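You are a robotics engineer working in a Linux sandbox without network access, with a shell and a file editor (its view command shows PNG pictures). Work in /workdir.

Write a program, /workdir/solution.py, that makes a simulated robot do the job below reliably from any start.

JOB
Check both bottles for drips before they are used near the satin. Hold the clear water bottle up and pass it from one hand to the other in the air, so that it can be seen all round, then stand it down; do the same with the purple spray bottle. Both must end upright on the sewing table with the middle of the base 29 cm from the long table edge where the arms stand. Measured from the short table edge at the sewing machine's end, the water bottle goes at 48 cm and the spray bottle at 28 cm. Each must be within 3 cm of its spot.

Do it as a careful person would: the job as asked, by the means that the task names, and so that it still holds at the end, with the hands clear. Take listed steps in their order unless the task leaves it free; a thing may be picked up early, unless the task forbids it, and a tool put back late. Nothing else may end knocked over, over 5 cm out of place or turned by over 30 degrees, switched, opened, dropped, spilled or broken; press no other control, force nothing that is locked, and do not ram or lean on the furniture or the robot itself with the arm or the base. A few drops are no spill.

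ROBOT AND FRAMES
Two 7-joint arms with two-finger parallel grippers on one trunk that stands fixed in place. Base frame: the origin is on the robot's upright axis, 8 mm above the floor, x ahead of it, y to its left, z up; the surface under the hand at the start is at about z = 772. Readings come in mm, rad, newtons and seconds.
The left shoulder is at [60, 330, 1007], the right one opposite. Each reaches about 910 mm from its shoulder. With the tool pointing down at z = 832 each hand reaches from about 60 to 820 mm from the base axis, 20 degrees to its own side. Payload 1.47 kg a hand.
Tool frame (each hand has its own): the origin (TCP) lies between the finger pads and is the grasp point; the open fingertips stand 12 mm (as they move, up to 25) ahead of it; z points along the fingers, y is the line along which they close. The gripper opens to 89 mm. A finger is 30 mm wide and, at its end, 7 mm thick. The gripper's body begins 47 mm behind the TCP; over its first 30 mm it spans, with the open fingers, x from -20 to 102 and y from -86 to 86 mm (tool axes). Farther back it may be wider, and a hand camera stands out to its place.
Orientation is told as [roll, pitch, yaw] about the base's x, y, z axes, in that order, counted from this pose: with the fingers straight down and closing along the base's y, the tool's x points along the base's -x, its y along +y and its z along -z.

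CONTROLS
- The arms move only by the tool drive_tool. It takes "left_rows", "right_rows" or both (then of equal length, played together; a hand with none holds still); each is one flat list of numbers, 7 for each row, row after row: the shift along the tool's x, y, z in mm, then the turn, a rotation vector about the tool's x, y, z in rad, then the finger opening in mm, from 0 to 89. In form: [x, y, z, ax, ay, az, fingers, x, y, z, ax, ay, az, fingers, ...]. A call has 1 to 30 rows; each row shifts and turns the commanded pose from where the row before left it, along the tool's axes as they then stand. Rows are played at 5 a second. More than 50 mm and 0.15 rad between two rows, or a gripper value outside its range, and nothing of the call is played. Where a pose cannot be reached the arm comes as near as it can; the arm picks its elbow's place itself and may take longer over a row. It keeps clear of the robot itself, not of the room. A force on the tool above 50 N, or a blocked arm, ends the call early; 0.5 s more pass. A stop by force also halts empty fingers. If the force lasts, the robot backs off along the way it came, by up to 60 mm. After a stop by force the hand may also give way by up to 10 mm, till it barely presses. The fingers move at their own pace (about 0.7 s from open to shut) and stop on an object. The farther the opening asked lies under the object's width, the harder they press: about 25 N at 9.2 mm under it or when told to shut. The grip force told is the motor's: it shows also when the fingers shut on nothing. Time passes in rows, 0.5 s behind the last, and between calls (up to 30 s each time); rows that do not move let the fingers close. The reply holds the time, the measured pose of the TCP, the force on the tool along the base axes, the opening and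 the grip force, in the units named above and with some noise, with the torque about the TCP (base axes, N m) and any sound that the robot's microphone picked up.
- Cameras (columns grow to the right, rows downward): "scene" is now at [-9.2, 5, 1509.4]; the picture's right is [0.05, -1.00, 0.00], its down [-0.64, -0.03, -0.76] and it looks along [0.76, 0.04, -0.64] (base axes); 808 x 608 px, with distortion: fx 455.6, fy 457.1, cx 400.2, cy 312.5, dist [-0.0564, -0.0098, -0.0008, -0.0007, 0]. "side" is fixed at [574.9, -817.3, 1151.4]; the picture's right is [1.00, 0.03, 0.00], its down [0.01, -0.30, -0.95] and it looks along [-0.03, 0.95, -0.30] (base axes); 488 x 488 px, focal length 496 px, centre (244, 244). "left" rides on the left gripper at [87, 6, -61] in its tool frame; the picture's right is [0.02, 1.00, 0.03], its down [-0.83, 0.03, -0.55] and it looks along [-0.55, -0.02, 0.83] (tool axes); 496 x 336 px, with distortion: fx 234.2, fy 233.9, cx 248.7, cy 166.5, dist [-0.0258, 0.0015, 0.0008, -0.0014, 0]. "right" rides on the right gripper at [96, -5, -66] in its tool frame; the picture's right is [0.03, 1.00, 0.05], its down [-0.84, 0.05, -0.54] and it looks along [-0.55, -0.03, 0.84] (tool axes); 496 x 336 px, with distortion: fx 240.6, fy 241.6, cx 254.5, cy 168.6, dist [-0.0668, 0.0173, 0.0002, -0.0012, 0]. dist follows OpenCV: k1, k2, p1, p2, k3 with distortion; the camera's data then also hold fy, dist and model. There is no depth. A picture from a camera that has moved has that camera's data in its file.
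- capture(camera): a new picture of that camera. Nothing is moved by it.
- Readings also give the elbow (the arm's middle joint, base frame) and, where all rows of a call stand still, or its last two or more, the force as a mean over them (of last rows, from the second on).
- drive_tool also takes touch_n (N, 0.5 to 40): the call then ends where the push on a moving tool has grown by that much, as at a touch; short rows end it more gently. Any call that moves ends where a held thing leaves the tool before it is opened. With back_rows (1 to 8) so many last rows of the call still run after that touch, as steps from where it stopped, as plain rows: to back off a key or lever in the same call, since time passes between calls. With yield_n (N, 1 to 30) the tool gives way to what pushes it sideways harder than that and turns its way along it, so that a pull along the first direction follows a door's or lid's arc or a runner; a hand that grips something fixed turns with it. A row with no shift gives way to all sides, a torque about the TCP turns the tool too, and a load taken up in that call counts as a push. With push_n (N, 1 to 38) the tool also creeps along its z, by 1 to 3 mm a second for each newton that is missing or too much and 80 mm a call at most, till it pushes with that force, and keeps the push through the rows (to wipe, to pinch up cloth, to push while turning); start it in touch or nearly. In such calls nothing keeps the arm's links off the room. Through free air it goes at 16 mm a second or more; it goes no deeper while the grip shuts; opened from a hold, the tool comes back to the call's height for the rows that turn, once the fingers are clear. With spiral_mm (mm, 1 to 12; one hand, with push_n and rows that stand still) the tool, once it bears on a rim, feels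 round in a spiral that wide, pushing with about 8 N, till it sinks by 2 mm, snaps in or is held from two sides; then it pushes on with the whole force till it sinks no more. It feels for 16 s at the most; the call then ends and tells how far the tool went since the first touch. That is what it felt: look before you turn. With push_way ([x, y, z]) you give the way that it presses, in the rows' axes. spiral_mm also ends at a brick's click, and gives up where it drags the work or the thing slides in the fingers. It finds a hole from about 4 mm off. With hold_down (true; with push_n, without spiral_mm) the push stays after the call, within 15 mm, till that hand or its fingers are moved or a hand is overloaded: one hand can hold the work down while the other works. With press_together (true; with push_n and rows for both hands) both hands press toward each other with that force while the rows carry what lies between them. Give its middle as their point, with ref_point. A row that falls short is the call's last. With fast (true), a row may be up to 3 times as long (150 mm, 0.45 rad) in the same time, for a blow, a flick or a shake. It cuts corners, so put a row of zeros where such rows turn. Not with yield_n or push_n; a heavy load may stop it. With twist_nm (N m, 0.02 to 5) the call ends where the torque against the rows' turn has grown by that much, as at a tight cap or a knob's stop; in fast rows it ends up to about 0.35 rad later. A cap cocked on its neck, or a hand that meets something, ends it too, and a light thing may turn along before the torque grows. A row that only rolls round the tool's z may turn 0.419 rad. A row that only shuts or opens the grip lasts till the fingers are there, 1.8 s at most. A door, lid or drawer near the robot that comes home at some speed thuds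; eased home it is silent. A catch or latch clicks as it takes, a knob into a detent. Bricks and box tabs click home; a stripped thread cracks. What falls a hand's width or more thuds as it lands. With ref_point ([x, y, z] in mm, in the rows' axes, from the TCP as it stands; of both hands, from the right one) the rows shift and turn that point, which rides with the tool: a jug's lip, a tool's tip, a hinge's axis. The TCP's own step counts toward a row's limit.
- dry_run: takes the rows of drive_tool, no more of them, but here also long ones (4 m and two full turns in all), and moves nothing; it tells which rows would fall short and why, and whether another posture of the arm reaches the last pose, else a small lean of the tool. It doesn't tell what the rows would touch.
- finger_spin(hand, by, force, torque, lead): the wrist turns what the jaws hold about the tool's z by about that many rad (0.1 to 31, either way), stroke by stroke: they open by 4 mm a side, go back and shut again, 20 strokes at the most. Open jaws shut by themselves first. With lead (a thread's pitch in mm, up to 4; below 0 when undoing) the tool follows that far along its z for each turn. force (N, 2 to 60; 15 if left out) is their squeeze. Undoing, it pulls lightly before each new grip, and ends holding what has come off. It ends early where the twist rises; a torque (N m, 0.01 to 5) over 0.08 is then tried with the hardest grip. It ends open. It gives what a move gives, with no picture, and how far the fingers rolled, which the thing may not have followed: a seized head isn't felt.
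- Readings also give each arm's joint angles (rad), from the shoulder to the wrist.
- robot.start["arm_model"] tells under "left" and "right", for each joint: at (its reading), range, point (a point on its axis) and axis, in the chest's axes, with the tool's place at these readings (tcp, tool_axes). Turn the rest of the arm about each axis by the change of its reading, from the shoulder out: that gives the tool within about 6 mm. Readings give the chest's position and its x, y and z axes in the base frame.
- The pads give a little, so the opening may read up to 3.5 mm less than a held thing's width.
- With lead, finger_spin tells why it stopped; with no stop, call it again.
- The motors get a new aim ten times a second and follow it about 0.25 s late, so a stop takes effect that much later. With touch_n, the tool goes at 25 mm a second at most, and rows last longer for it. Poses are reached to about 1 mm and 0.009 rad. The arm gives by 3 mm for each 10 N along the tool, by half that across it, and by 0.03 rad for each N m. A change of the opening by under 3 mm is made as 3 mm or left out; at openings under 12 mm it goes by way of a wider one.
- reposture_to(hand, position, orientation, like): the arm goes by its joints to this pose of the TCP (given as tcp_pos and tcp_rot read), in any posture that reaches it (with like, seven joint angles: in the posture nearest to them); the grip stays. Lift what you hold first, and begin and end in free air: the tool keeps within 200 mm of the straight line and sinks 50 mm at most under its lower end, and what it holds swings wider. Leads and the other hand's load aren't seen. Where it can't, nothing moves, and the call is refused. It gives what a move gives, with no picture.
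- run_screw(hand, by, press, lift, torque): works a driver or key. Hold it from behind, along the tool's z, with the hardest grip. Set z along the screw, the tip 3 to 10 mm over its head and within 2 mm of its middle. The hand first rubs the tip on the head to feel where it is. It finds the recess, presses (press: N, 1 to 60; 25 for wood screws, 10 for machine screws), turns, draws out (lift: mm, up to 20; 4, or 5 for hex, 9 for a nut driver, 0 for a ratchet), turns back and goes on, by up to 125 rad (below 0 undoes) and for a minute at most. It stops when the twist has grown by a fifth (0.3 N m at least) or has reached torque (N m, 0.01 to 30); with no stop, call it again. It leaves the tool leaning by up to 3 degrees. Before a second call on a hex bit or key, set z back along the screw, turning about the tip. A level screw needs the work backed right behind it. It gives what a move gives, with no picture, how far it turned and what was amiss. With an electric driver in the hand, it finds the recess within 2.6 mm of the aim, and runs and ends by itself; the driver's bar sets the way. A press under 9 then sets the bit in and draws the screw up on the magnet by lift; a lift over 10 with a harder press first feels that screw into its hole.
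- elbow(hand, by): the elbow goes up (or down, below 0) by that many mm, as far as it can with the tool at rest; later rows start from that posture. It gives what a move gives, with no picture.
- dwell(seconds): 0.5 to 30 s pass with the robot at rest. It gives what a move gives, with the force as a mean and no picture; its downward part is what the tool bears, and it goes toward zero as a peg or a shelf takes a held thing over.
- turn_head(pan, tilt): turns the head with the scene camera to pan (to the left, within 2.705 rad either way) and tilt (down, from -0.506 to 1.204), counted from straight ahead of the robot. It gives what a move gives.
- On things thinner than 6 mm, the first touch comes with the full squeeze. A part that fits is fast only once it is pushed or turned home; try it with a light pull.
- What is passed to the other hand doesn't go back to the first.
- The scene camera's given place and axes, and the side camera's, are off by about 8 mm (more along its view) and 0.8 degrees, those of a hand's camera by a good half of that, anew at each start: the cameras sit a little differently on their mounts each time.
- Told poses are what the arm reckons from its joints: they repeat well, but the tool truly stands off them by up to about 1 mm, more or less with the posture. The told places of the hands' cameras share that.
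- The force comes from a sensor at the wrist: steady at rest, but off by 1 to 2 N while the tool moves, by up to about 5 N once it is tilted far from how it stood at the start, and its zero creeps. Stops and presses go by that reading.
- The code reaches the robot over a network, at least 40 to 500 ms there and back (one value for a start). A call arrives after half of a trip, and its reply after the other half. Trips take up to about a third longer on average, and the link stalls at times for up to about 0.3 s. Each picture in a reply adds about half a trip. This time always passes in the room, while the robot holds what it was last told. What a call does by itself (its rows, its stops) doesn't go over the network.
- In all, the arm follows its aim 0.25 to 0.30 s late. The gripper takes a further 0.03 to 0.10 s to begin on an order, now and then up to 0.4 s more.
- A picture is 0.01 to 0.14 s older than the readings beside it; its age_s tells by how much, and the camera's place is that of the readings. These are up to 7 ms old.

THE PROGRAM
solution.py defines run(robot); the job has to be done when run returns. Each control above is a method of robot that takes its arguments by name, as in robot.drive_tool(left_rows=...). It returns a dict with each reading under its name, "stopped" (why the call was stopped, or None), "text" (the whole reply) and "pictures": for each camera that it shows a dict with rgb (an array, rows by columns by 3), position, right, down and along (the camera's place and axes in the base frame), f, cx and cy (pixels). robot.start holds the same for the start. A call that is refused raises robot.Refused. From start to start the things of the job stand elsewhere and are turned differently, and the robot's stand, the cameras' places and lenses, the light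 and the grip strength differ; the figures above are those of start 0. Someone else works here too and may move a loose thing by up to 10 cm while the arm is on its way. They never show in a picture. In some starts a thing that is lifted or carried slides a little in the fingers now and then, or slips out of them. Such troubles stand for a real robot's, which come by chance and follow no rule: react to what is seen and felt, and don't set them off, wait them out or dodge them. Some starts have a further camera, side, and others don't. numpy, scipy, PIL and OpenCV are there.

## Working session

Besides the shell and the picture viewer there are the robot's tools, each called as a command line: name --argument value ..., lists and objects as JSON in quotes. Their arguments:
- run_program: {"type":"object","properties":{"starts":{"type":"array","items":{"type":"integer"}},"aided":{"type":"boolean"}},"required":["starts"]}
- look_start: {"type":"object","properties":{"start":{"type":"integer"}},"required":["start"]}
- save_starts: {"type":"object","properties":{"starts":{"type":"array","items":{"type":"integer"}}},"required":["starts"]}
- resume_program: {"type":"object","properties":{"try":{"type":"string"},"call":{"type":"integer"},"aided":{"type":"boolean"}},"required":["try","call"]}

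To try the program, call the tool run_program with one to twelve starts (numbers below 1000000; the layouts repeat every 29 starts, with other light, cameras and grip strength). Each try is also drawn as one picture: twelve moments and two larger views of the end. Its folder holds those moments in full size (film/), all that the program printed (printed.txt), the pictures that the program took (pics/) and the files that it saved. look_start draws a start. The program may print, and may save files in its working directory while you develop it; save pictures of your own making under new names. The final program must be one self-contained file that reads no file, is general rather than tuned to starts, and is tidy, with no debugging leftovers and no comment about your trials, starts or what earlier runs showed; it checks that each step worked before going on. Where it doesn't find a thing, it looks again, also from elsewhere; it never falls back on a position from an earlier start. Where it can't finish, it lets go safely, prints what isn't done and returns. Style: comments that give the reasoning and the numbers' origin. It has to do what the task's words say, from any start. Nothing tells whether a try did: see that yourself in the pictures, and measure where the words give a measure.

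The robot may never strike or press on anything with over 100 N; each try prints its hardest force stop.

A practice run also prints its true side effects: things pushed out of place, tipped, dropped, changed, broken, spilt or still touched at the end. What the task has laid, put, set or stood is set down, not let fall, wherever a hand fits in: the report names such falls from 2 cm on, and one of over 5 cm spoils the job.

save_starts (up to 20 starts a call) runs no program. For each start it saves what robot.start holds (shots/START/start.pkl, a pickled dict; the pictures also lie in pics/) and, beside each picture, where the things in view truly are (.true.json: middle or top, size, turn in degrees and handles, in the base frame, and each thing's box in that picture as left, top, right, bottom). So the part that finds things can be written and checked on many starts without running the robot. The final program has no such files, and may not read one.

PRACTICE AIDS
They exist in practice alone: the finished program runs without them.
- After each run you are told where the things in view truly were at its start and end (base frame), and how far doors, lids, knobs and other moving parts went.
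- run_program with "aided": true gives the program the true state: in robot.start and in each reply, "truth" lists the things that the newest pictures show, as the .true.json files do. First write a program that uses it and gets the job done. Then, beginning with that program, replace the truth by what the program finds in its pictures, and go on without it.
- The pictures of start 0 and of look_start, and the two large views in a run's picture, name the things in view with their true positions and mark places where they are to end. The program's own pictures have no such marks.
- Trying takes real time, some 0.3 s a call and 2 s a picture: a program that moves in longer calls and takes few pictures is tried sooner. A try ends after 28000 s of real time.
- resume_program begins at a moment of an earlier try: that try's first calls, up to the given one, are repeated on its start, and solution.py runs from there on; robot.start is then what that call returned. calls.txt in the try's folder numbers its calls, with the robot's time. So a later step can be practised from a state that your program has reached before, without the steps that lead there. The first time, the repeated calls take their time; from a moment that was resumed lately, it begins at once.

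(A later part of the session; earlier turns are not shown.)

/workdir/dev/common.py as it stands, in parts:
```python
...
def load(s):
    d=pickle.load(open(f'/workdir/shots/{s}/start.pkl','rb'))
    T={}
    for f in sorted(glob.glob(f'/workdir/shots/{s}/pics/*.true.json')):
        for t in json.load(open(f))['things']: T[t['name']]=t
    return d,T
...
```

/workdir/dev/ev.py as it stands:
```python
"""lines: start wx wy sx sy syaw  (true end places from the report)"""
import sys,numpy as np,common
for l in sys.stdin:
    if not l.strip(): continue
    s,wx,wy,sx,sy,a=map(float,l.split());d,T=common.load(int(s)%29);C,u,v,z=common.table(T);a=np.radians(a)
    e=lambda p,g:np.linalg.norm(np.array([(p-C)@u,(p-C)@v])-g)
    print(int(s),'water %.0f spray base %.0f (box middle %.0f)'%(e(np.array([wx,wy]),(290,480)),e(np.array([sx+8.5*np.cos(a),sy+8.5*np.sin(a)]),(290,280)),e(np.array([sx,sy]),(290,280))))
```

run_program --starts '[3000,3001,3002,3003,3004,3005,3006,3007,3008,3009,3010,3011]'

```text
start 3000: the program ran to its end; ended at 203 s after 115 calls; force stops 0; side effects: none; picture: runs/024_start3000/film.png
truly, at the start (base frame, mm): water bottle middle [770.0, 113.0, 877.0], turned 95.0 degrees; table behind the tape measure top [531.0, 5.0, 776.0], turned 95.0 degrees; small spray bottle middle [305.0, 132.0, 893.0], turned 95.0 degrees; small spray bottle trigger middle [308.0, 100.0, 963.0], turned to -0.0 degrees (shut 0.0, open 20.0); upper satin facing middle [558.0, 289.0, 777.0], its own corners [[629.0, 214.0, 777.0], [614.0, 375.0, 777.0], [487.0, 364.0, 777.0], [501.0, 203.0, 777.0]], 100% lying open; lower satin facing middle [558.0, 287.0, 776.0], its own corners [[635.0, 208.0, 776.0], [619.0, 378.0, 776.0], [481.0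, 366.0, 776.0], [496.0, 197.0, 776.0]], 100% lying open; tape measure middle [729.0, -23.0, 781.0], its own corners [[946.0, -256.0, 779.0], [793.0, 70.0, 776.0], [791.0, 70.0, 795.0], [936.0, -272.0, 777.0]], 79% lying open; lid middle [770.0, 113.0, 974.0], turned 95.0 degrees
truly, at the end (base frame, mm): water bottle middle [528.0, -92.0, 877.0], turned 75.0 degrees; table behind the tape measure top [531.0, 5.0, 776.0], turned 95.0 degrees; small spray bottle middle [506.0, 97.0, 893.0], turned 75.0 degrees; lid middle [528.0, -92.0, 974.0], turned 75.0 degrees; small spray bottle trigger middle [497.0, 66.0, 963.0], turned to -0.0 degrees (shut 0.0, open 20.0); upper satin facing middle [558.0, 289.0, 777.0], its own corners [[629.0, 214.0, 777.0], [614.0, 375.0, 777.0], [487.0, 364.0, 777.0], [501.0, 203.0, 777.0]], 100% lying open; lower satin facing middle [558.0, 287.0, 776.0], its own corners [[635.0, 208.0, 776.0], [619.0, 378.0, 776.0], [481.0, 366.0, 776.0], [496.0, 197.0, 776.0]], 100% lying open
truly, parts that move: small spray bottle trigger turns from 0 (shut) to 20 (open) degrees: -0 at the start, -0 to -0 on the way, -0 at the end; presser foot lever turns from 0 (shut) to 50 (open) degrees: 0 at the start, 0 to 0 on the way, 0 at the end
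The water bottle was passed and is on its spot.
The spray bottle was passed and is on its spot.

start 3001: the program ran to its end; ended at 182 s after 117 calls; force stops 0; side effects: none; picture: runs/024_start3001/film.png
truly, at the start (base frame, mm): water bottle middle [816.0, -54.0, 878.0], turned 84.0 degrees; table behind the tape measure top [561.0, -114.0, 777.0], turned 84.0 degrees; small spray bottle middle [458.0, 160.0, 893.0], turned 84.0 degrees; small spray bottle trigger middle [454.0, 129.0, 964.0], turned to -0.0 degrees (shut 0.0, open 20.0); lid middle [816.0, -54.0, 975.0], turned 84.0 degrees; tape measure middle [750.0, -180.0, 782.0], its own corners [[919.0, -449.0, 780.0], [831.0, -100.0, 777.0], [829.0, -100.0, 796.0], [906.0, -463.0, 778.0]], 79% lying open; upper satin facing middle [641.0, 159.0, 778.0], its own corners [[697.0, 72.0, 778.0], [712.0, 233.0, 778.0], [586.0, 247.0, 778.0], [569.0, 86.0, 778.0]], 100% lying open; lower satin facing middle [641.0, 158.0, 777.0], its own corners [[701.0, 66.0, 777.0], [719.0, 235.0, 777.0], [580.0, 249.0, 777.0], [563.0, 80.0, 777.0]], 100% lying open; dark trimming middle [771.0, -49.0, 778.0], its own corners [[777.0, -61.0, 778.0], [774.0, -33.0, 778.0], [762.0, -43.0, 777.0], [760.0, -55.0, 778.0]], 100% lying open
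truly, at the end (base frame, mm): water bottle middle [539.0, -211.0, 878.0], turned 53.0 degrees; table behind the tape measure top [561.0, -114.0, 777.0], turned 84.0 degrees; small spray bottle middle [556.0, -21.0, 893.0], turned 75.0 degrees; lid middle [539.0, -211.0, 975.0], turned 53.0 degrees; small spray bottle trigger middle [548.0, -52.0, 964.0], turned to -0.0 degrees (shut 0.0, open 20.0)
truly, parts that move: small spray bottle trigger turns from 0 (shut) to 20 (open) degrees: -0 at the start, -0 to -0 on the way, -0 at the end; presser foot lever turns from 0 (shut) to 50 (open) degrees: 0 at the start, 0 to 0 on the way, 0 at the end
The water bottle was passed and is on its spot.
The spray bottle was passed and is on its spot.

start 3002: the program ran to its end; ended at 201 s after 130 calls; force stops 0; side effects: none; picture: runs/024_start3002/film.png
truly, at the start (base frame, mm): water bottle middle [748.0, 57.0, 891.0], turned 92.0 degrees; table behind the tape measure top [504.0, -38.0, 790.0], turned 92.0 degrees; small spray bottle middle [351.0, 287.0, 901.0], turned 97.0 degrees; small spray bottle trigger middle [355.0, 257.0, 968.0], turned to -0.0 degrees (shut 0.0, open 20.0); upper satin facing middle [545.0, 244.0, 791.0], its own corners [[612.0, 165.0, 791.0], [604.0, 327.0, 791.0], [477.0, 322.0, 791.0], [484.0, 160.0, 791.0]], 100% lying open; lower satin facing middle [545.0, 242.0, 790.0], its own corners [[617.0, 159.0, 790.0], [610.0, 329.0, 790.0], [471.0, 324.0, 790.0], [478.0, 154.0, 790.0]], 100% lying open; black crepe offcut middle [586.0, -529.0, 790.0], its own corners [[693.0, -519.0, 790.0], [663.0, -458.0, 790.0], [541.0, -426.0, 790.0], [511.0, -663.0, 790.0]], 100% lying open; lid middle [748.0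, 57.0, 988.0], turned 92.0 degrees; glitter sleeve piece middle [705.0, -437.0, 791.0], its own corners [[852.0, -695.0, 793.0], [826.0, -474.0, 791.0], [558.0, -267.0, 791.0], [552.0, -422.0, 792.0]], 100% lying open; glitter edged snippet middle [750.0, -355.0, 790.0], its own corners [[755.0, -384.0, 790.0], [776.0, -344.0, 790.0], [724.0, -348.0, 790.0], [736.0, -378.0, 790.0]], 100% lying open; dark trimming middle [703.0, 56.0, 790.0], its own corners [[710.0, 45.0, 790.0], [704.0, 71.0, 790.0], [693.0, 60.0, 790.0], [693.0, 48.0, 790.0]], 100% lying open
truly, at the end (base frame, mm): water bottle middle [496.0, -136.0, 891.0], turned 111.0 degrees; table behind the tape measure top [504.0, -38.0, 790.0], turned 92.0 degrees; small spray bottle middle [494.0, 62.0, 901.0], turned -180.0 degrees; lid middle [496.0, -136.0, 988.0], turned 111.0 degrees; small spray bottle trigger middle [524.0, 62.0, 968.0], turned to -0.0 degrees (shut 0.0, open 20.0); upper satin facing middle [545.0, 244.0, 791.0], its own corners [[612.0, 165.0, 791.0], [604.0, 327.0, 791.0], [477.0, 322.0, 791.0], [484.0, 160.0, 791.0]], 100% lying open; lower satin facing middle [545.0, 242.0, 790.0], its own corners [[617.0, 159.0, 790.0], [610.0, 329.0, 790.0], [471.0, 324.0, 790.0], [478.0, 154.0, 790.0]], 100% lying open
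truly, parts that move: small spray bottle trigger turns from 0 (shut) to 20 (open) degrees: -0 at the start, -0 to -0 on the way, -0 at the end; presser foot lever turns from 0 (shut) to 50 (open) degrees: 0 at the start, 0 to 0 on the way, 0 at the end
The water bottle was passed and is on its spot.
The spray bottle was passed and is on its spot.

start 3003: the program ran to its end; ended at 188 s after 122 calls; force stops 0; side effects: none; picture: runs/024_start3003/film.png
truly, at the start (base frame, mm): water bottle middle [845.0, 31.0, 875.0], turned 88.0 degrees; table behind the tape measure top [595.0, -46.0, 774.0], turned 88.0 degrees; small spray bottle middle [457.0, 294.0, 892.0], turned 88.0 degrees; small spray bottle trigger middle [456.0, 262.0, 963.0], turned to -0.0 degrees (shut 0.0, open 20.0); upper satin facing middle [657.0, 232.0, 775.0], its own corners [[718.0, 149.0, 775.0], [723.0, 311.0, 775.0], [595.0, 315.0, 775.0], [590.0, 154.0, 775.0]], 100% lying open; lower satin facing middle [657.0, 230.0, 774.0], its own corners [[723.0, 143.0, 774.0], [729.0, 313.0, 774.0], [590.0, 318.0, 774.0], [584.0, 148.0, 774.0]], 100% lying open
truly, at the end (base frame, mm): water bottle middle [579.0, -142.0, 875.0], turned 13.0 degrees; table behind the tape measure top [595.0, -46.0, 774.0], turned 88.0 degrees; small spray bottle middle [594.0, 53.0, 892.0], turned 150.0 degrees; lid middle [579.0, -142.0, 972.0], turned 13.0 degrees; small spray bottle trigger middle [621.0, 36.0, 963.0], turned to -0.0 degrees (shut 0.0, open 20.0)
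truly, parts that move: small spray bottle trigger turns from 0 (shut) to 20 (open) degrees: -0 at the start, -0 to -0 on the way, -0 at the end; presser foot slides from 0 (shut) to 8 (open) mm: 0 at the start, 0 to 0 on the way, 0 at the end; presser foot lever turns from 0 (shut) to 50 (open) degrees: 0 at the start, 0 to 0 on the way, 0 at the end
The water bottle was passed and is on its spot.
The spray bottle was passed and is on its spot.

start 3004: the program ran to its end; ended at 194 s after 113 calls; force stops 0; side effects: none; picture: runs/024_start3004/film.png
truly, at the start (base frame, mm): water bottle middle [812.0, 78.0, 874.0], turned 85.0 degrees; table behind the tape measure top [558.0, 16.0, 772.0], turned 85.0 degrees; small spray bottle middle [532.0, 116.0, 887.0], turned 85.0 degrees; small spray bottle trigger middle [529.0, 84.0, 957.0], turned to -0.0 degrees (shut 0.0, open 20.0); lower satin facing middle [636.0, 288.0, 773.0], its own corners [[696.0, 197.0, 773.0], [712.0, 366.0, 773.0], [574.0, 379.0, 773.0], [558.0, 210.0, 773.0]], 100% lying open; upper satin facing middle [635.0, 290.0, 773.0], its own corners [[692.0, 203.0, 773.0], [706.0, 364.0, 773.0], [579.0, 376.0, 773.0], [564.0, 215.0, 773.0]], 100% lying open; tape measure middle [747.0, -48.0, 778.0], its own corners [[919.0, -316.0, 775.0], [827.0, 32.0, 773.0], [825.0, 33.0, 791.0], [906.0, -330.0, 774.0]], 79% lying open; lid middle [812.0, 78.0, 971.0], turned 85.0 degrees; glitter sleeve piece middle [704.0, -407.0, 774.0], its own corners [[816.0, -681.0, 775.0], [819.0, -459.0, 773.0], [581.0, -218.0, 773.0], [555.0, -370.0, 775.0]], 100% lying open; black crepe offcut middle [574.0, -482.0, 773.0], its own corners [[681.0, -486.0, 773.0], [660.0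, -422.0, 773.0], [543.0, -374.0, 773.0], [482.0, -604.0, 773.0]], 100% lying open
truly, at the end (base frame, mm): water bottle middle [537.0, -81.0, 874.0], turned 80.0 degrees; table behind the tape measure top [558.0, 16.0, 772.0], turned 85.0 degrees; small spray bottle middle [555.0, 113.0, 887.0], turned 75.0 degrees; lid middle [537.0, -81.0, 971.0], turned 80.0 degrees; small spray bottle trigger middle [547.0, 83.0, 957.0], turned to -0.0 degrees (shut 0.0, open 20.0)
truly, parts that move: small spray bottle trigger turns from 0 (shut) to 20 (open) degrees: -0 at the start, -0 to -0 on the way, -0 at the end; presser foot lever turns from 0 (shut) to 50 (open) degrees: 0 at the start, 0 to 0 on the way, 0 at the end
The water bottle was passed and is on its spot.
The spray bottle was passed and is on its spot.

start 3005: the program ran to its end; ended at 193 s after 115 calls; force stops 0; side effects: none; picture: runs/024_start3005/film.png
truly, at the start (base frame, mm): water bottle middle [796.0, 78.0, 876.0], turned 93.0 degrees; table behind the tape measure top [553.0, -21.0, 774.0], turned 93.0 degrees; small spray bottle middle [367.0, 135.0, 889.0], turned 93.0 degrees; small spray bottle trigger middle [368.0, 104.0, 958.0], turned to -0.0 degrees (shut 0.0, open 20.0); upper satin facing middle [590.0, 262.0, 775.0], its own corners [[658.0, 184.0, 775.0], [649.0, 346.0, 775.0], [522.0, 339.0, 775.0], [531.0, 178.0, 775.0]], 100% lying open; lower satin facing middle [591.0, 260.0, 775.0], its own corners [[664.0, 178.0, 775.0], [655.0, 348.0, 775.0], [516.0, 341.0, 775.0], [525.0, 172.0, 775.0]], 100% lying open; lid middle [796.0, 78.0, 973.0], turned 93.0 degrees
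truly, at the end (base frame, mm): water bottle middle [545.0, -118.0, 876.0], turned 74.0 degrees; table behind the tape measure top [553.0, -21.0, 774.0], turned 93.0 degrees; small spray bottle middle [531.0, 70.0, 889.0], turned 60.0 degrees; lid middle [545.0, -118.0, 973.0], turned 74.0 degrees; small spray bottle trigger middle [515.0, 43.0, 958.0], turned to -0.0 degrees (shut 0.0, open 20.0); upper satin facing middle [590.0, 262.0, 775.0], its own corners [[658.0, 184.0, 775.0], [649.0, 346.0, 775.0], [522.0, 339.0, 775.0], [531.0, 178.0, 775.0]], 100% lying open
truly, parts that move: small spray bottle trigger turns from 0 (shut) to 20 (open) degrees: -0 at the start, -0 to -0 on the way, -0 at the end; handwheel turns from 0 (shut) to 360 (open) degrees: 0 at the start, 0 to 0 on the way, 0 at the end; presser foot slides from 0 (shut) to 8 (open) mm: 0 at the start, 0 to 0 on the way, 0 at the end; presser foot lever turns from 0 (shut) to 50 (open) degrees: 0 at the start, 0 to 0 on the way, 0 at the end
The water bottle was passed and is on its spot.
The spray bottle was passed and is on its spot.

start 3006: the program ran to its end; ended at 243 s after 122 calls; force stops 0; side effects: none; picture: runs/024_start3006/film.png
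truly, at the start (base frame, mm): water bottle middle [850.0, -47.0, 880.0], turned 84.0 degrees; table behind the tape measure top [595.0, -107.0, 779.0], turned 84.0 degrees; small spray bottle middle [527.0, 232.0, 894.0], turned 84.0 degrees; small spray bottle trigger middle [524.0, 201.0, 964.0], turned to -0.0 degrees (shut 0.0, open 20.0); upper satin facing middle [676.0, 167.0, 780.0], its own corners [[731.0, 79.0, 780.0], [748.0, 240.0, 780.0], [621.0, 254.0, 780.0], [604.0, 93.0, 780.0]], 100% lying open; lower satin facing middle [676.0, 165.0, 779.0], its own corners [[736.0, 73.0, 779.0], [754.0, 242.0, 779.0], [616.0, 257.0, 779.0], [597.0, 88.0, 779.0]], 100% lying open
truly, at the end (base frame, mm): water bottle middle [573.0, -203.0, 880.0], turned -11.0 degrees; table behind the tape measure top [595.0, -107.0, 779.0], turned 84.0 degrees; small spray bottle middle [597.0, -8.0, 894.0], turned 135.0 degrees; lid middle [573.0, -203.0, 977.0], turned -11.0 degrees; small spray bottle trigger middle [620.0, -30.0, 964.0], turned to -0.0 degrees (shut 0.0, open 20.0)
truly, parts that move: small spray bottle trigger turns from 0 (shut) to 20 (open) degrees: -0 at the start, -0 to -0 on the way, -0 at the end; presser foot lever turns from 0 (shut) to 50 (open) degrees: 0 at the start, 0 to 0 on the way, 0 at the end
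The water bottle was passed and is on its spot.
The spray bottle was passed and is on its spot.

start 3007: the program ran to its end; ended at 175 s after 112 calls; force stops 0; side effects: none; picture: runs/024_start3007/film.png
truly, at the start (base frame, mm): water bottle middle [818.0, -84.0, 885.0], turned 89.0 degrees; table behind the tape measure top [569.0, -164.0, 783.0], turned 89.0 degrees; small spray bottle middle [512.0, 134.0, 892.0], turned 89.0 degrees; small spray bottle trigger middle [511.0, 104.0, 957.0], turned to -0.0 degrees (shut 0.0, open 20.0); upper satin facing middle [627.0, 115.0, 784.0], its own corners [[689.0, 32.0, 784.0], [692.0, 194.0, 784.0], [565.0, 197.0, 784.0], [561.0, 36.0, 784.0]], 100% lying open; lower satin facing middle [627.0, 113.0, 784.0], its own corners [[695.0, 26.0, 784.0], [698.0, 197.0, 784.0], [559.0, 200.0, 784.0], [555.0, 30.0, 784.0]], 100% lying open; lid middle [818.0, -84.0, 982.0], turned 89.0 degrees
truly, at the end (base frame, mm): water bottle middle [555.0, -262.0, 885.0], turned 149.0 degrees; table behind the tape measure top [569.0, -164.0, 783.0], turned 89.0 degrees; small spray bottle middle [559.0, -70.0, 892.0], turned 75.0 degrees; lid middle [555.0, -262.0, 982.0], turned 149.0 degrees; small spray bottle trigger middle [551.0, -98.0, 957.0], turned to -0.0 degrees (shut 0.0, open 20.0)
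truly, parts that move: small spray bottle trigger turns from 0 (shut) to 20 (open) degrees: -0 at the start, -0 to -0 on the way, -0 at the end; presser foot slides from 0 (shut) to 8 (open) mm: 0 at the start, 0 to 0 on the way, 0 at the end; presser foot lever turns from 0 (shut) to 50 (open) degrees: 0 at the start, 0 to 0 on the way, 0 at the end
The water bottle was passed and is on its spot.
The spray bottle was passed and is on its spot.

start 3008: the program ran to its end; ended at 217 s after 121 calls; force stops 0; side effects: none; picture: runs/024_start3008/film.png
truly, at the start (base frame, mm): water bottle middle [745.0, 105.0, 872.0], turned 92.0 degrees; table behind the tape measure top [500.0, 11.0, 771.0], turned 92.0 degrees; small spray bottle middle [300.0, 156.0, 889.0], turned 92.0 degrees; small spray bottle trigger middle [301.0, 123.0, 961.0], turned to -0.0 degrees (shut 0.0, open 20.0); upper satin facing middle [543.0, 293.0, 772.0], its own corners [[609.0, 214.0, 772.0], [603.0, 376.0, 772.0], [476.0, 372.0, 772.0], [481.0, 210.0, 772.0]], 100% lying open; lower satin facing middle [543.0, 291.0, 771.0], its own corners [[615.0, 208.0, 771.0], [609.0, 378.0, 771.0], [470.0, 374.0, 771.0], [476.0, 204.0, 771.0]], 100% lying open; lid middle [745.0, 105.0, 969.0], turned 92.0 degrees; tape measure middle [696.0, -29.0, 776.0], its own corners [[899.0, -273.0, 774.0], [765.0, 61.0, 771.0], [763.0, 61.0, 790.0], [888.0, -288.0, 772.0]], 79% lying open; dark trimming middle [699.0, 104.0, 771.0], its own corners [[707.0, 93.0, 771.0], [700.0, 119.0, 771.0], [689.0, 108.0, 771.0], [689.0, 96.0, 771.0]], 100% lying open; glitter trimming middle [748.0, 162.0, 772.0], its own corners [[760.0, 135.0, 771.0], [779.0, 175.0, 771.0],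 [722.0, 182.0, 771.0], [722.0, 152.0, 771.0]], 100% lying open; glitter sleeve piece middle [698.0, -389.0, 772.0], its own corners [[843.0, -648.0, 774.0], [819.0, -427.0, 772.0], [552.0, -218.0, 772.0], [545.0, -372.0, 773.0]], 100% lying open; glitter edged snippet middle [744.0, -307.0, 771.0], its own corners [[748.0, -337.0, 771.0], [769.0, -296.0, 771.0], [717.0, -300.0, 771.0], [729.0, -331.0, 771.0]], 100% lying open; white paper slip middle [787.0, 261.0, 771.0], its own corners [[869.0, 218.0, 771.0], [852.0, 330.0, 771.0], [703.0, 315.0, 771.0], [727.0, 182.0, 773.0]], 100% lying open
truly, at the end (base frame, mm): water bottle middle [491.0, -85.0, 872.0], turned 58.0 degrees; table behind the tape measure top [500.0, 11.0, 771.0], turned 92.0 degrees; small spray bottle middle [478.0, 102.0, 889.0], turned 60.0 degrees; lid middle [491.0, -85.0, 969.0], turned 58.0 degrees; small spray bottle trigger middle [462.0, 74.0, 961.0], turned to -0.0 degrees (shut 0.0, open 20.0); upper satin facing middle [543.0, 293.0, 772.0], its own corners [[609.0, 214.0, 772.0], [603.0, 376.0, 772.0], [476.0, 372.0, 772.0], [481.0, 210.0, 772.0]], 100% lying open; lower satin facing middle [543.0, 291.0, 771.0], its own corners [[615.0, 208.0, 771.0], [609.0, 378.0, 771.0], [470.0, 374.0, 771.0], [476.0, 204.0, 771.0]], 100% lying open
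truly, parts that move: small spray bottle trigger turns from 0 (shut) to 20 (open) degrees: -0 at the start, -0 to -0 on the way, -0 at the end; handwheel turns from 0 (shut) to 360 (open) degrees: 0 at the start, 0 to 0 on the way, 0 at the end; presser foot lever turns from 0 (shut) to 50 (open) degrees: 0 at the start, 0 to 0 on the way, 0 at the end
The water bottle was passed and is on its spot.
The spray bottle was passed and is on its spot.

start 3009: the program ran to its end; ended at 202 s after 114 calls; force stops 0; side effects: none; picture: runs/024_start3009/film.png
truly, at the start (base frame, mm): water bottle middle [805.0, 39.0, 880.0], turned 92.0 degrees; table behind the tape measure top [562.0, -57.0, 778.0], turned 92.0 degrees; small spray bottle middle [299.0, 155.0, 890.0], turned 92.0 degrees; small spray bottle trigger middle [300.0, 124.0, 958.0], turned to -0.0 degrees (shut 0.0, open 20.0); upper satin facing middle [602.0, 225.0, 779.0], its own corners [[669.0, 146.0, 779.0], [662.0, 308.0, 779.0], [535.0, 303.0, 779.0], [541.0, 142.0, 779.0]], 100% lying open; lower satin facing middle [602.0, 223.0, 779.0], its own corners [[675.0, 141.0, 779.0], [668.0, 311.0, 779.0], [529.0, 305.0, 779.0], [536.0, 136.0, 779.0]], 100% lying open; lid middle [805.0, 39.0, 977.0], turned 92.0 degrees; tape measure middle [758.0, -95.0, 784.0], its own corners [[963.0, -338.0, 781.0], [827.0, -6.0, 778.0], [824.0, -5.0, 797.0], [952.0, -354.0, 780.0]], 79% lying open
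truly, at the end (base frame, mm): water bottle middle [552.0, -157.0, 880.0], turned 47.0 degrees; table behind the tape measure top [562.0, -57.0, 778.0], turned 92.0 degrees; small spray bottle middle [540.0, 34.0, 890.0], turned 60.0 degrees; lid middle [552.0, -157.0, 977.0], turned 47.0 degrees; small spray bottle trigger middle [525.0, 8.0, 958.0], turned to -0.0 degrees (shut 0.0, open 20.0)
truly, parts that move: small spray bottle trigger turns from 0 (shut) to 20 (open) degrees: -0 at the start, -0 to -0 on the way, -0 at the end; presser foot lever turns from 0 (shut) to 50 (open) degrees: 0 at the start, 0 to 0 on the way, 0 at the end
The water bottle was passed and is on its spot.
The spray bottle was passed and is on its spot.

start 3010: the program ran to its end; ended at 219 s after 127 calls; force stops 0; side effects: none; picture: runs/024_start3010/film.png
truly, at the start (base frame, mm): water bottle middle [818.0, 67.0, 876.0], turned 88.0 degrees; table behind the tape measure top [568.0, -12.0, 775.0], turned 88.0 degrees; small spray bottle middle [515.0, 229.0, 893.0], turned 88.0 degrees; small spray bottle trigger middle [514.0, 197.0, 964.0], turned to -0.0 degrees (shut 0.0, open 20.0); upper satin facing middle [628.0, 267.0, 776.0], its own corners [[689.0, 184.0, 776.0], [694.0, 346.0, 776.0], [567.0, 350.0, 776.0], [562.0, 188.0, 776.0]], 100% lying open; lower satin facing middle [628.0, 265.0, 775.0], its own corners [[695.0, 178.0, 775.0], [700.0, 348.0, 775.0], [561.0, 352.0, 775.0], [556.0, 183.0, 775.0]], 100% lying open; tape measure middle [760.0, -64.0, 780.0], its own corners [[948.0, -320.0, 778.0], [835.0, 21.0, 775.0], [833.0, 22.0, 794.0], [936.0, -335.0, 776.0]], 79% lying open; lid middle [818.0, 67.0, 973.0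], turned 88.0 degrees
truly, at the end (base frame, mm): water bottle middle [550.0, -107.0, 876.0], turned 158.0 degrees; table behind the tape measure top [568.0, -12.0, 775.0], turned 88.0 degrees; small spray bottle middle [564.0, 89.0, 893.0], turned 150.0 degrees; lid middle [550.0, -107.0, 973.0], turned 158.0 degrees; small spray bottle trigger middle [592.0, 73.0, 964.0], turned to -0.0 degrees (shut 0.0, open 20.0)
truly, parts that move: small spray bottle trigger turns from 0 (shut) to 20 (open) degrees: -0 at the start, -0 to -0 on the way, -0 at the end; presser foot slides from 0 (shut) to 8 (open) mm: 0 at the start, 0 to 0 on the way, 0 at the end
The water bottle was passed and is on its spot.
The spray bottle was passed and is on its spot.

start 3011: the program ran to its end; ended at 223 s after 116 calls; force stops 0; side effects: none; picture: runs/024_start3011/film.png
truly, at the start (base frame, mm): water bottle middle [785.0, 101.0, 880.0], turned 92.0 degrees; table behind the tape measure top [541.0, 5.0, 779.0], turned 92.0 degrees; small spray bottle middle [383.0, 143.0, 887.0], turned 92.0 degrees; small spray bottle trigger middle [384.0, 114.0, 953.0], turned to -0.0 degrees (shut 0.0, open 20.0); upper satin facing middle [582.0, 287.0, 779.0], its own corners [[649.0, 209.0, 779.0], [642.0, 371.0, 779.0], [514.0, 366.0, 779.0], [521.0, 204.0, 779.0]], 100% lying open; lower satin facing middle [582.0, 286.0, 779.0], its own corners [[654.0, 203.0, 779.0], [648.0, 373.0, 779.0], [509.0, 368.0, 779.0], [515.0, 198.0, 779.0]], 100% lying open; lid middle [785.0, 101.0, 977.0], turned 92.0 degrees; dark trimming middle [739.0, 99.0, 779.0], its own corners [[747.0, 88.0, 779.0], [740.0, 115.0, 779.0], [729.0, 104.0, 779.0],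 [729.0, 91.0, 779.0]], 100% lying open; glitter trimming middle [788.0, 158.0, 780.0], its own corners [[800.0, 130.0, 779.0], [818.0, 171.0, 779.0], [762.0, 177.0, 779.0], [761.0, 148.0, 779.0]], 100% lying open
truly, at the end (base frame, mm): water bottle middle [531.0, -91.0, 880.0], turned 62.0 degrees; table behind the tape measure top [541.0, 5.0, 779.0], turned 92.0 degrees; small spray bottle middle [522.0, 99.0, 887.0], turned 60.0 degrees; lid middle [531.0, -91.0, 977.0], turned 62.0 degrees; small spray bottle trigger middle [507.0, 73.0, 953.0], turned to -0.0 degrees (shut 0.0, open 20.0); upper satin facing middle [582.0, 287.0, 779.0], its own corners [[649.0, 209.0, 779.0], [642.0, 371.0, 779.0], [514.0, 366.0, 779.0], [521.0, 204.0, 779.0]], 100% lying open; lower satin facing middle [582.0, 286.0, 779.0], its own corners [[654.0, 203.0, 779.0], [648.0, 373.0, 779.0], [509.0, 368.0, 779.0], [515.0, 198.0, 779.0]], 100% lying open
truly, parts that move: small spray bottle trigger turns from 0 (shut) to 20 (open) degrees: -0 at the start, -0 to -0 on the way, -0 at the end; presser foot lever turns from 0 (shut) to 50 (open) degrees: 0 at the start, 0 to 0 on the way, 0 at the end
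The water bottle was passed and is on its spot.
The spray bottle was passed and is on its spot.
```

```bash
cd /workdir/dev && python ev.py <<'E'
3000 528 -92 506 97 75
3001 539 -211 556 -21 75
3002 496 -136 494 62 -180
3003 579 -142 594 53 150
3004 537 -81 555 113 75
3005 545 -118 531 70 60
3006 573 -203 597 -8 135
3007 555 -262 559 -70 75
3008 491 -85 478 102 60
3009 552 -157 540 34 60
3010 550 -107 564 89 150
3011 531 -91 522 99 60
E
cat common.py; python - <<'E'
import common
for s in range(3000,3012):
    d,T=common.load(s%29)
    print(s,[ (t.get('top') ) for t in (T if isinstance(T,list) else T.values()) if isinstance(t,dict) and 'table' in t.get('name','')][:1])
E
cp /workdir/solution.py /workdir/dev/solution_024.py
```

```text
3000 water 4 spray base 1 (box middle 8)
3001 water 3 spray base 1 (box middle 8)
3002 water 4 spray base 1 (box middle 8)
3003 water 4 spray base 4 (box middle 10)
3004 water 3 spray base 6 (box middle 4)
3005 water 4 spray base 2 (box middle 8)
3006 water 3 spray base 3 (box middle 7)
3007 water 3 spray base 5 (box middle 7)
3008 water 5 spray base 1 (box middle 9)
3009 water 1 spray base 1 (box middle 9)
3010 water 5 spray base 5 (box middle 7)
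3011 water 5 spray base 4 (box middle 5)
import pickle,json,glob,numpy as np,os
def load(s):
    d=pickle.load(open(f'/workdir/shots/{s}/start.pkl','rb'))
    T={}
    for f in sorted(glob.glob(f'/workdir/shots/{s}/pics/*.true.json')):
        for t in json.load(open(f))['things']: T[t['name']]=t
    return d,T
def table(T):
    """corner, u (away from robot), v (along long edge to the right), z"""
    tb=T['table behind the tape measure']; w=np.array(T['water bottle']['centre'][:2]); t=np.array(tb['top'][:2])
    c=np.array(T['lower satin facing']['own_corners'])[:,:2] if 'lower satin facing' in T else None
    a0=np.arctan2(-18+75,830-574); a=np.arctan2(*(w-t)[::-1])
    th0=-np.arctan2(571-548,26+173)
    th=th0+a-a0
    def uv(th): return np.array([np.cos(th),np.sin(th)]),np.array([np.sin(th),-np.cos(th)])
    u0,v0=uv(th0); C0=np.array([571,26])-290*u0-280*v0
    r=np.array([574,-75])-C0
    u,v=uv(th)
    return t-(r@u0)*u-(r@v0)*v,u,v,tb['top'][2]
3000 [[531.0, 6.0, 776.0]]
3001 [[561.0, -114.0, 777.0]]
3002 [[504.0, -38.0, 790.0]]
3003 [[595.0, -46.0, 774.0]]
3004 [[558.0, 16.0, 772.0]]
3005 [[553.0, -21.0, 774.0]]
3006 [[595.0, -106.0, 779.0]]
3007 [[569.0, -164.0, 783.0]]
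3008 [[500.0, 11.0, 771.0]]
3009 [[562.0, -57.0, 778.0]]
3010 [[568.0, -12.0, 775.0]]
3011 [[541.0, 5.0, 779.0]]
```

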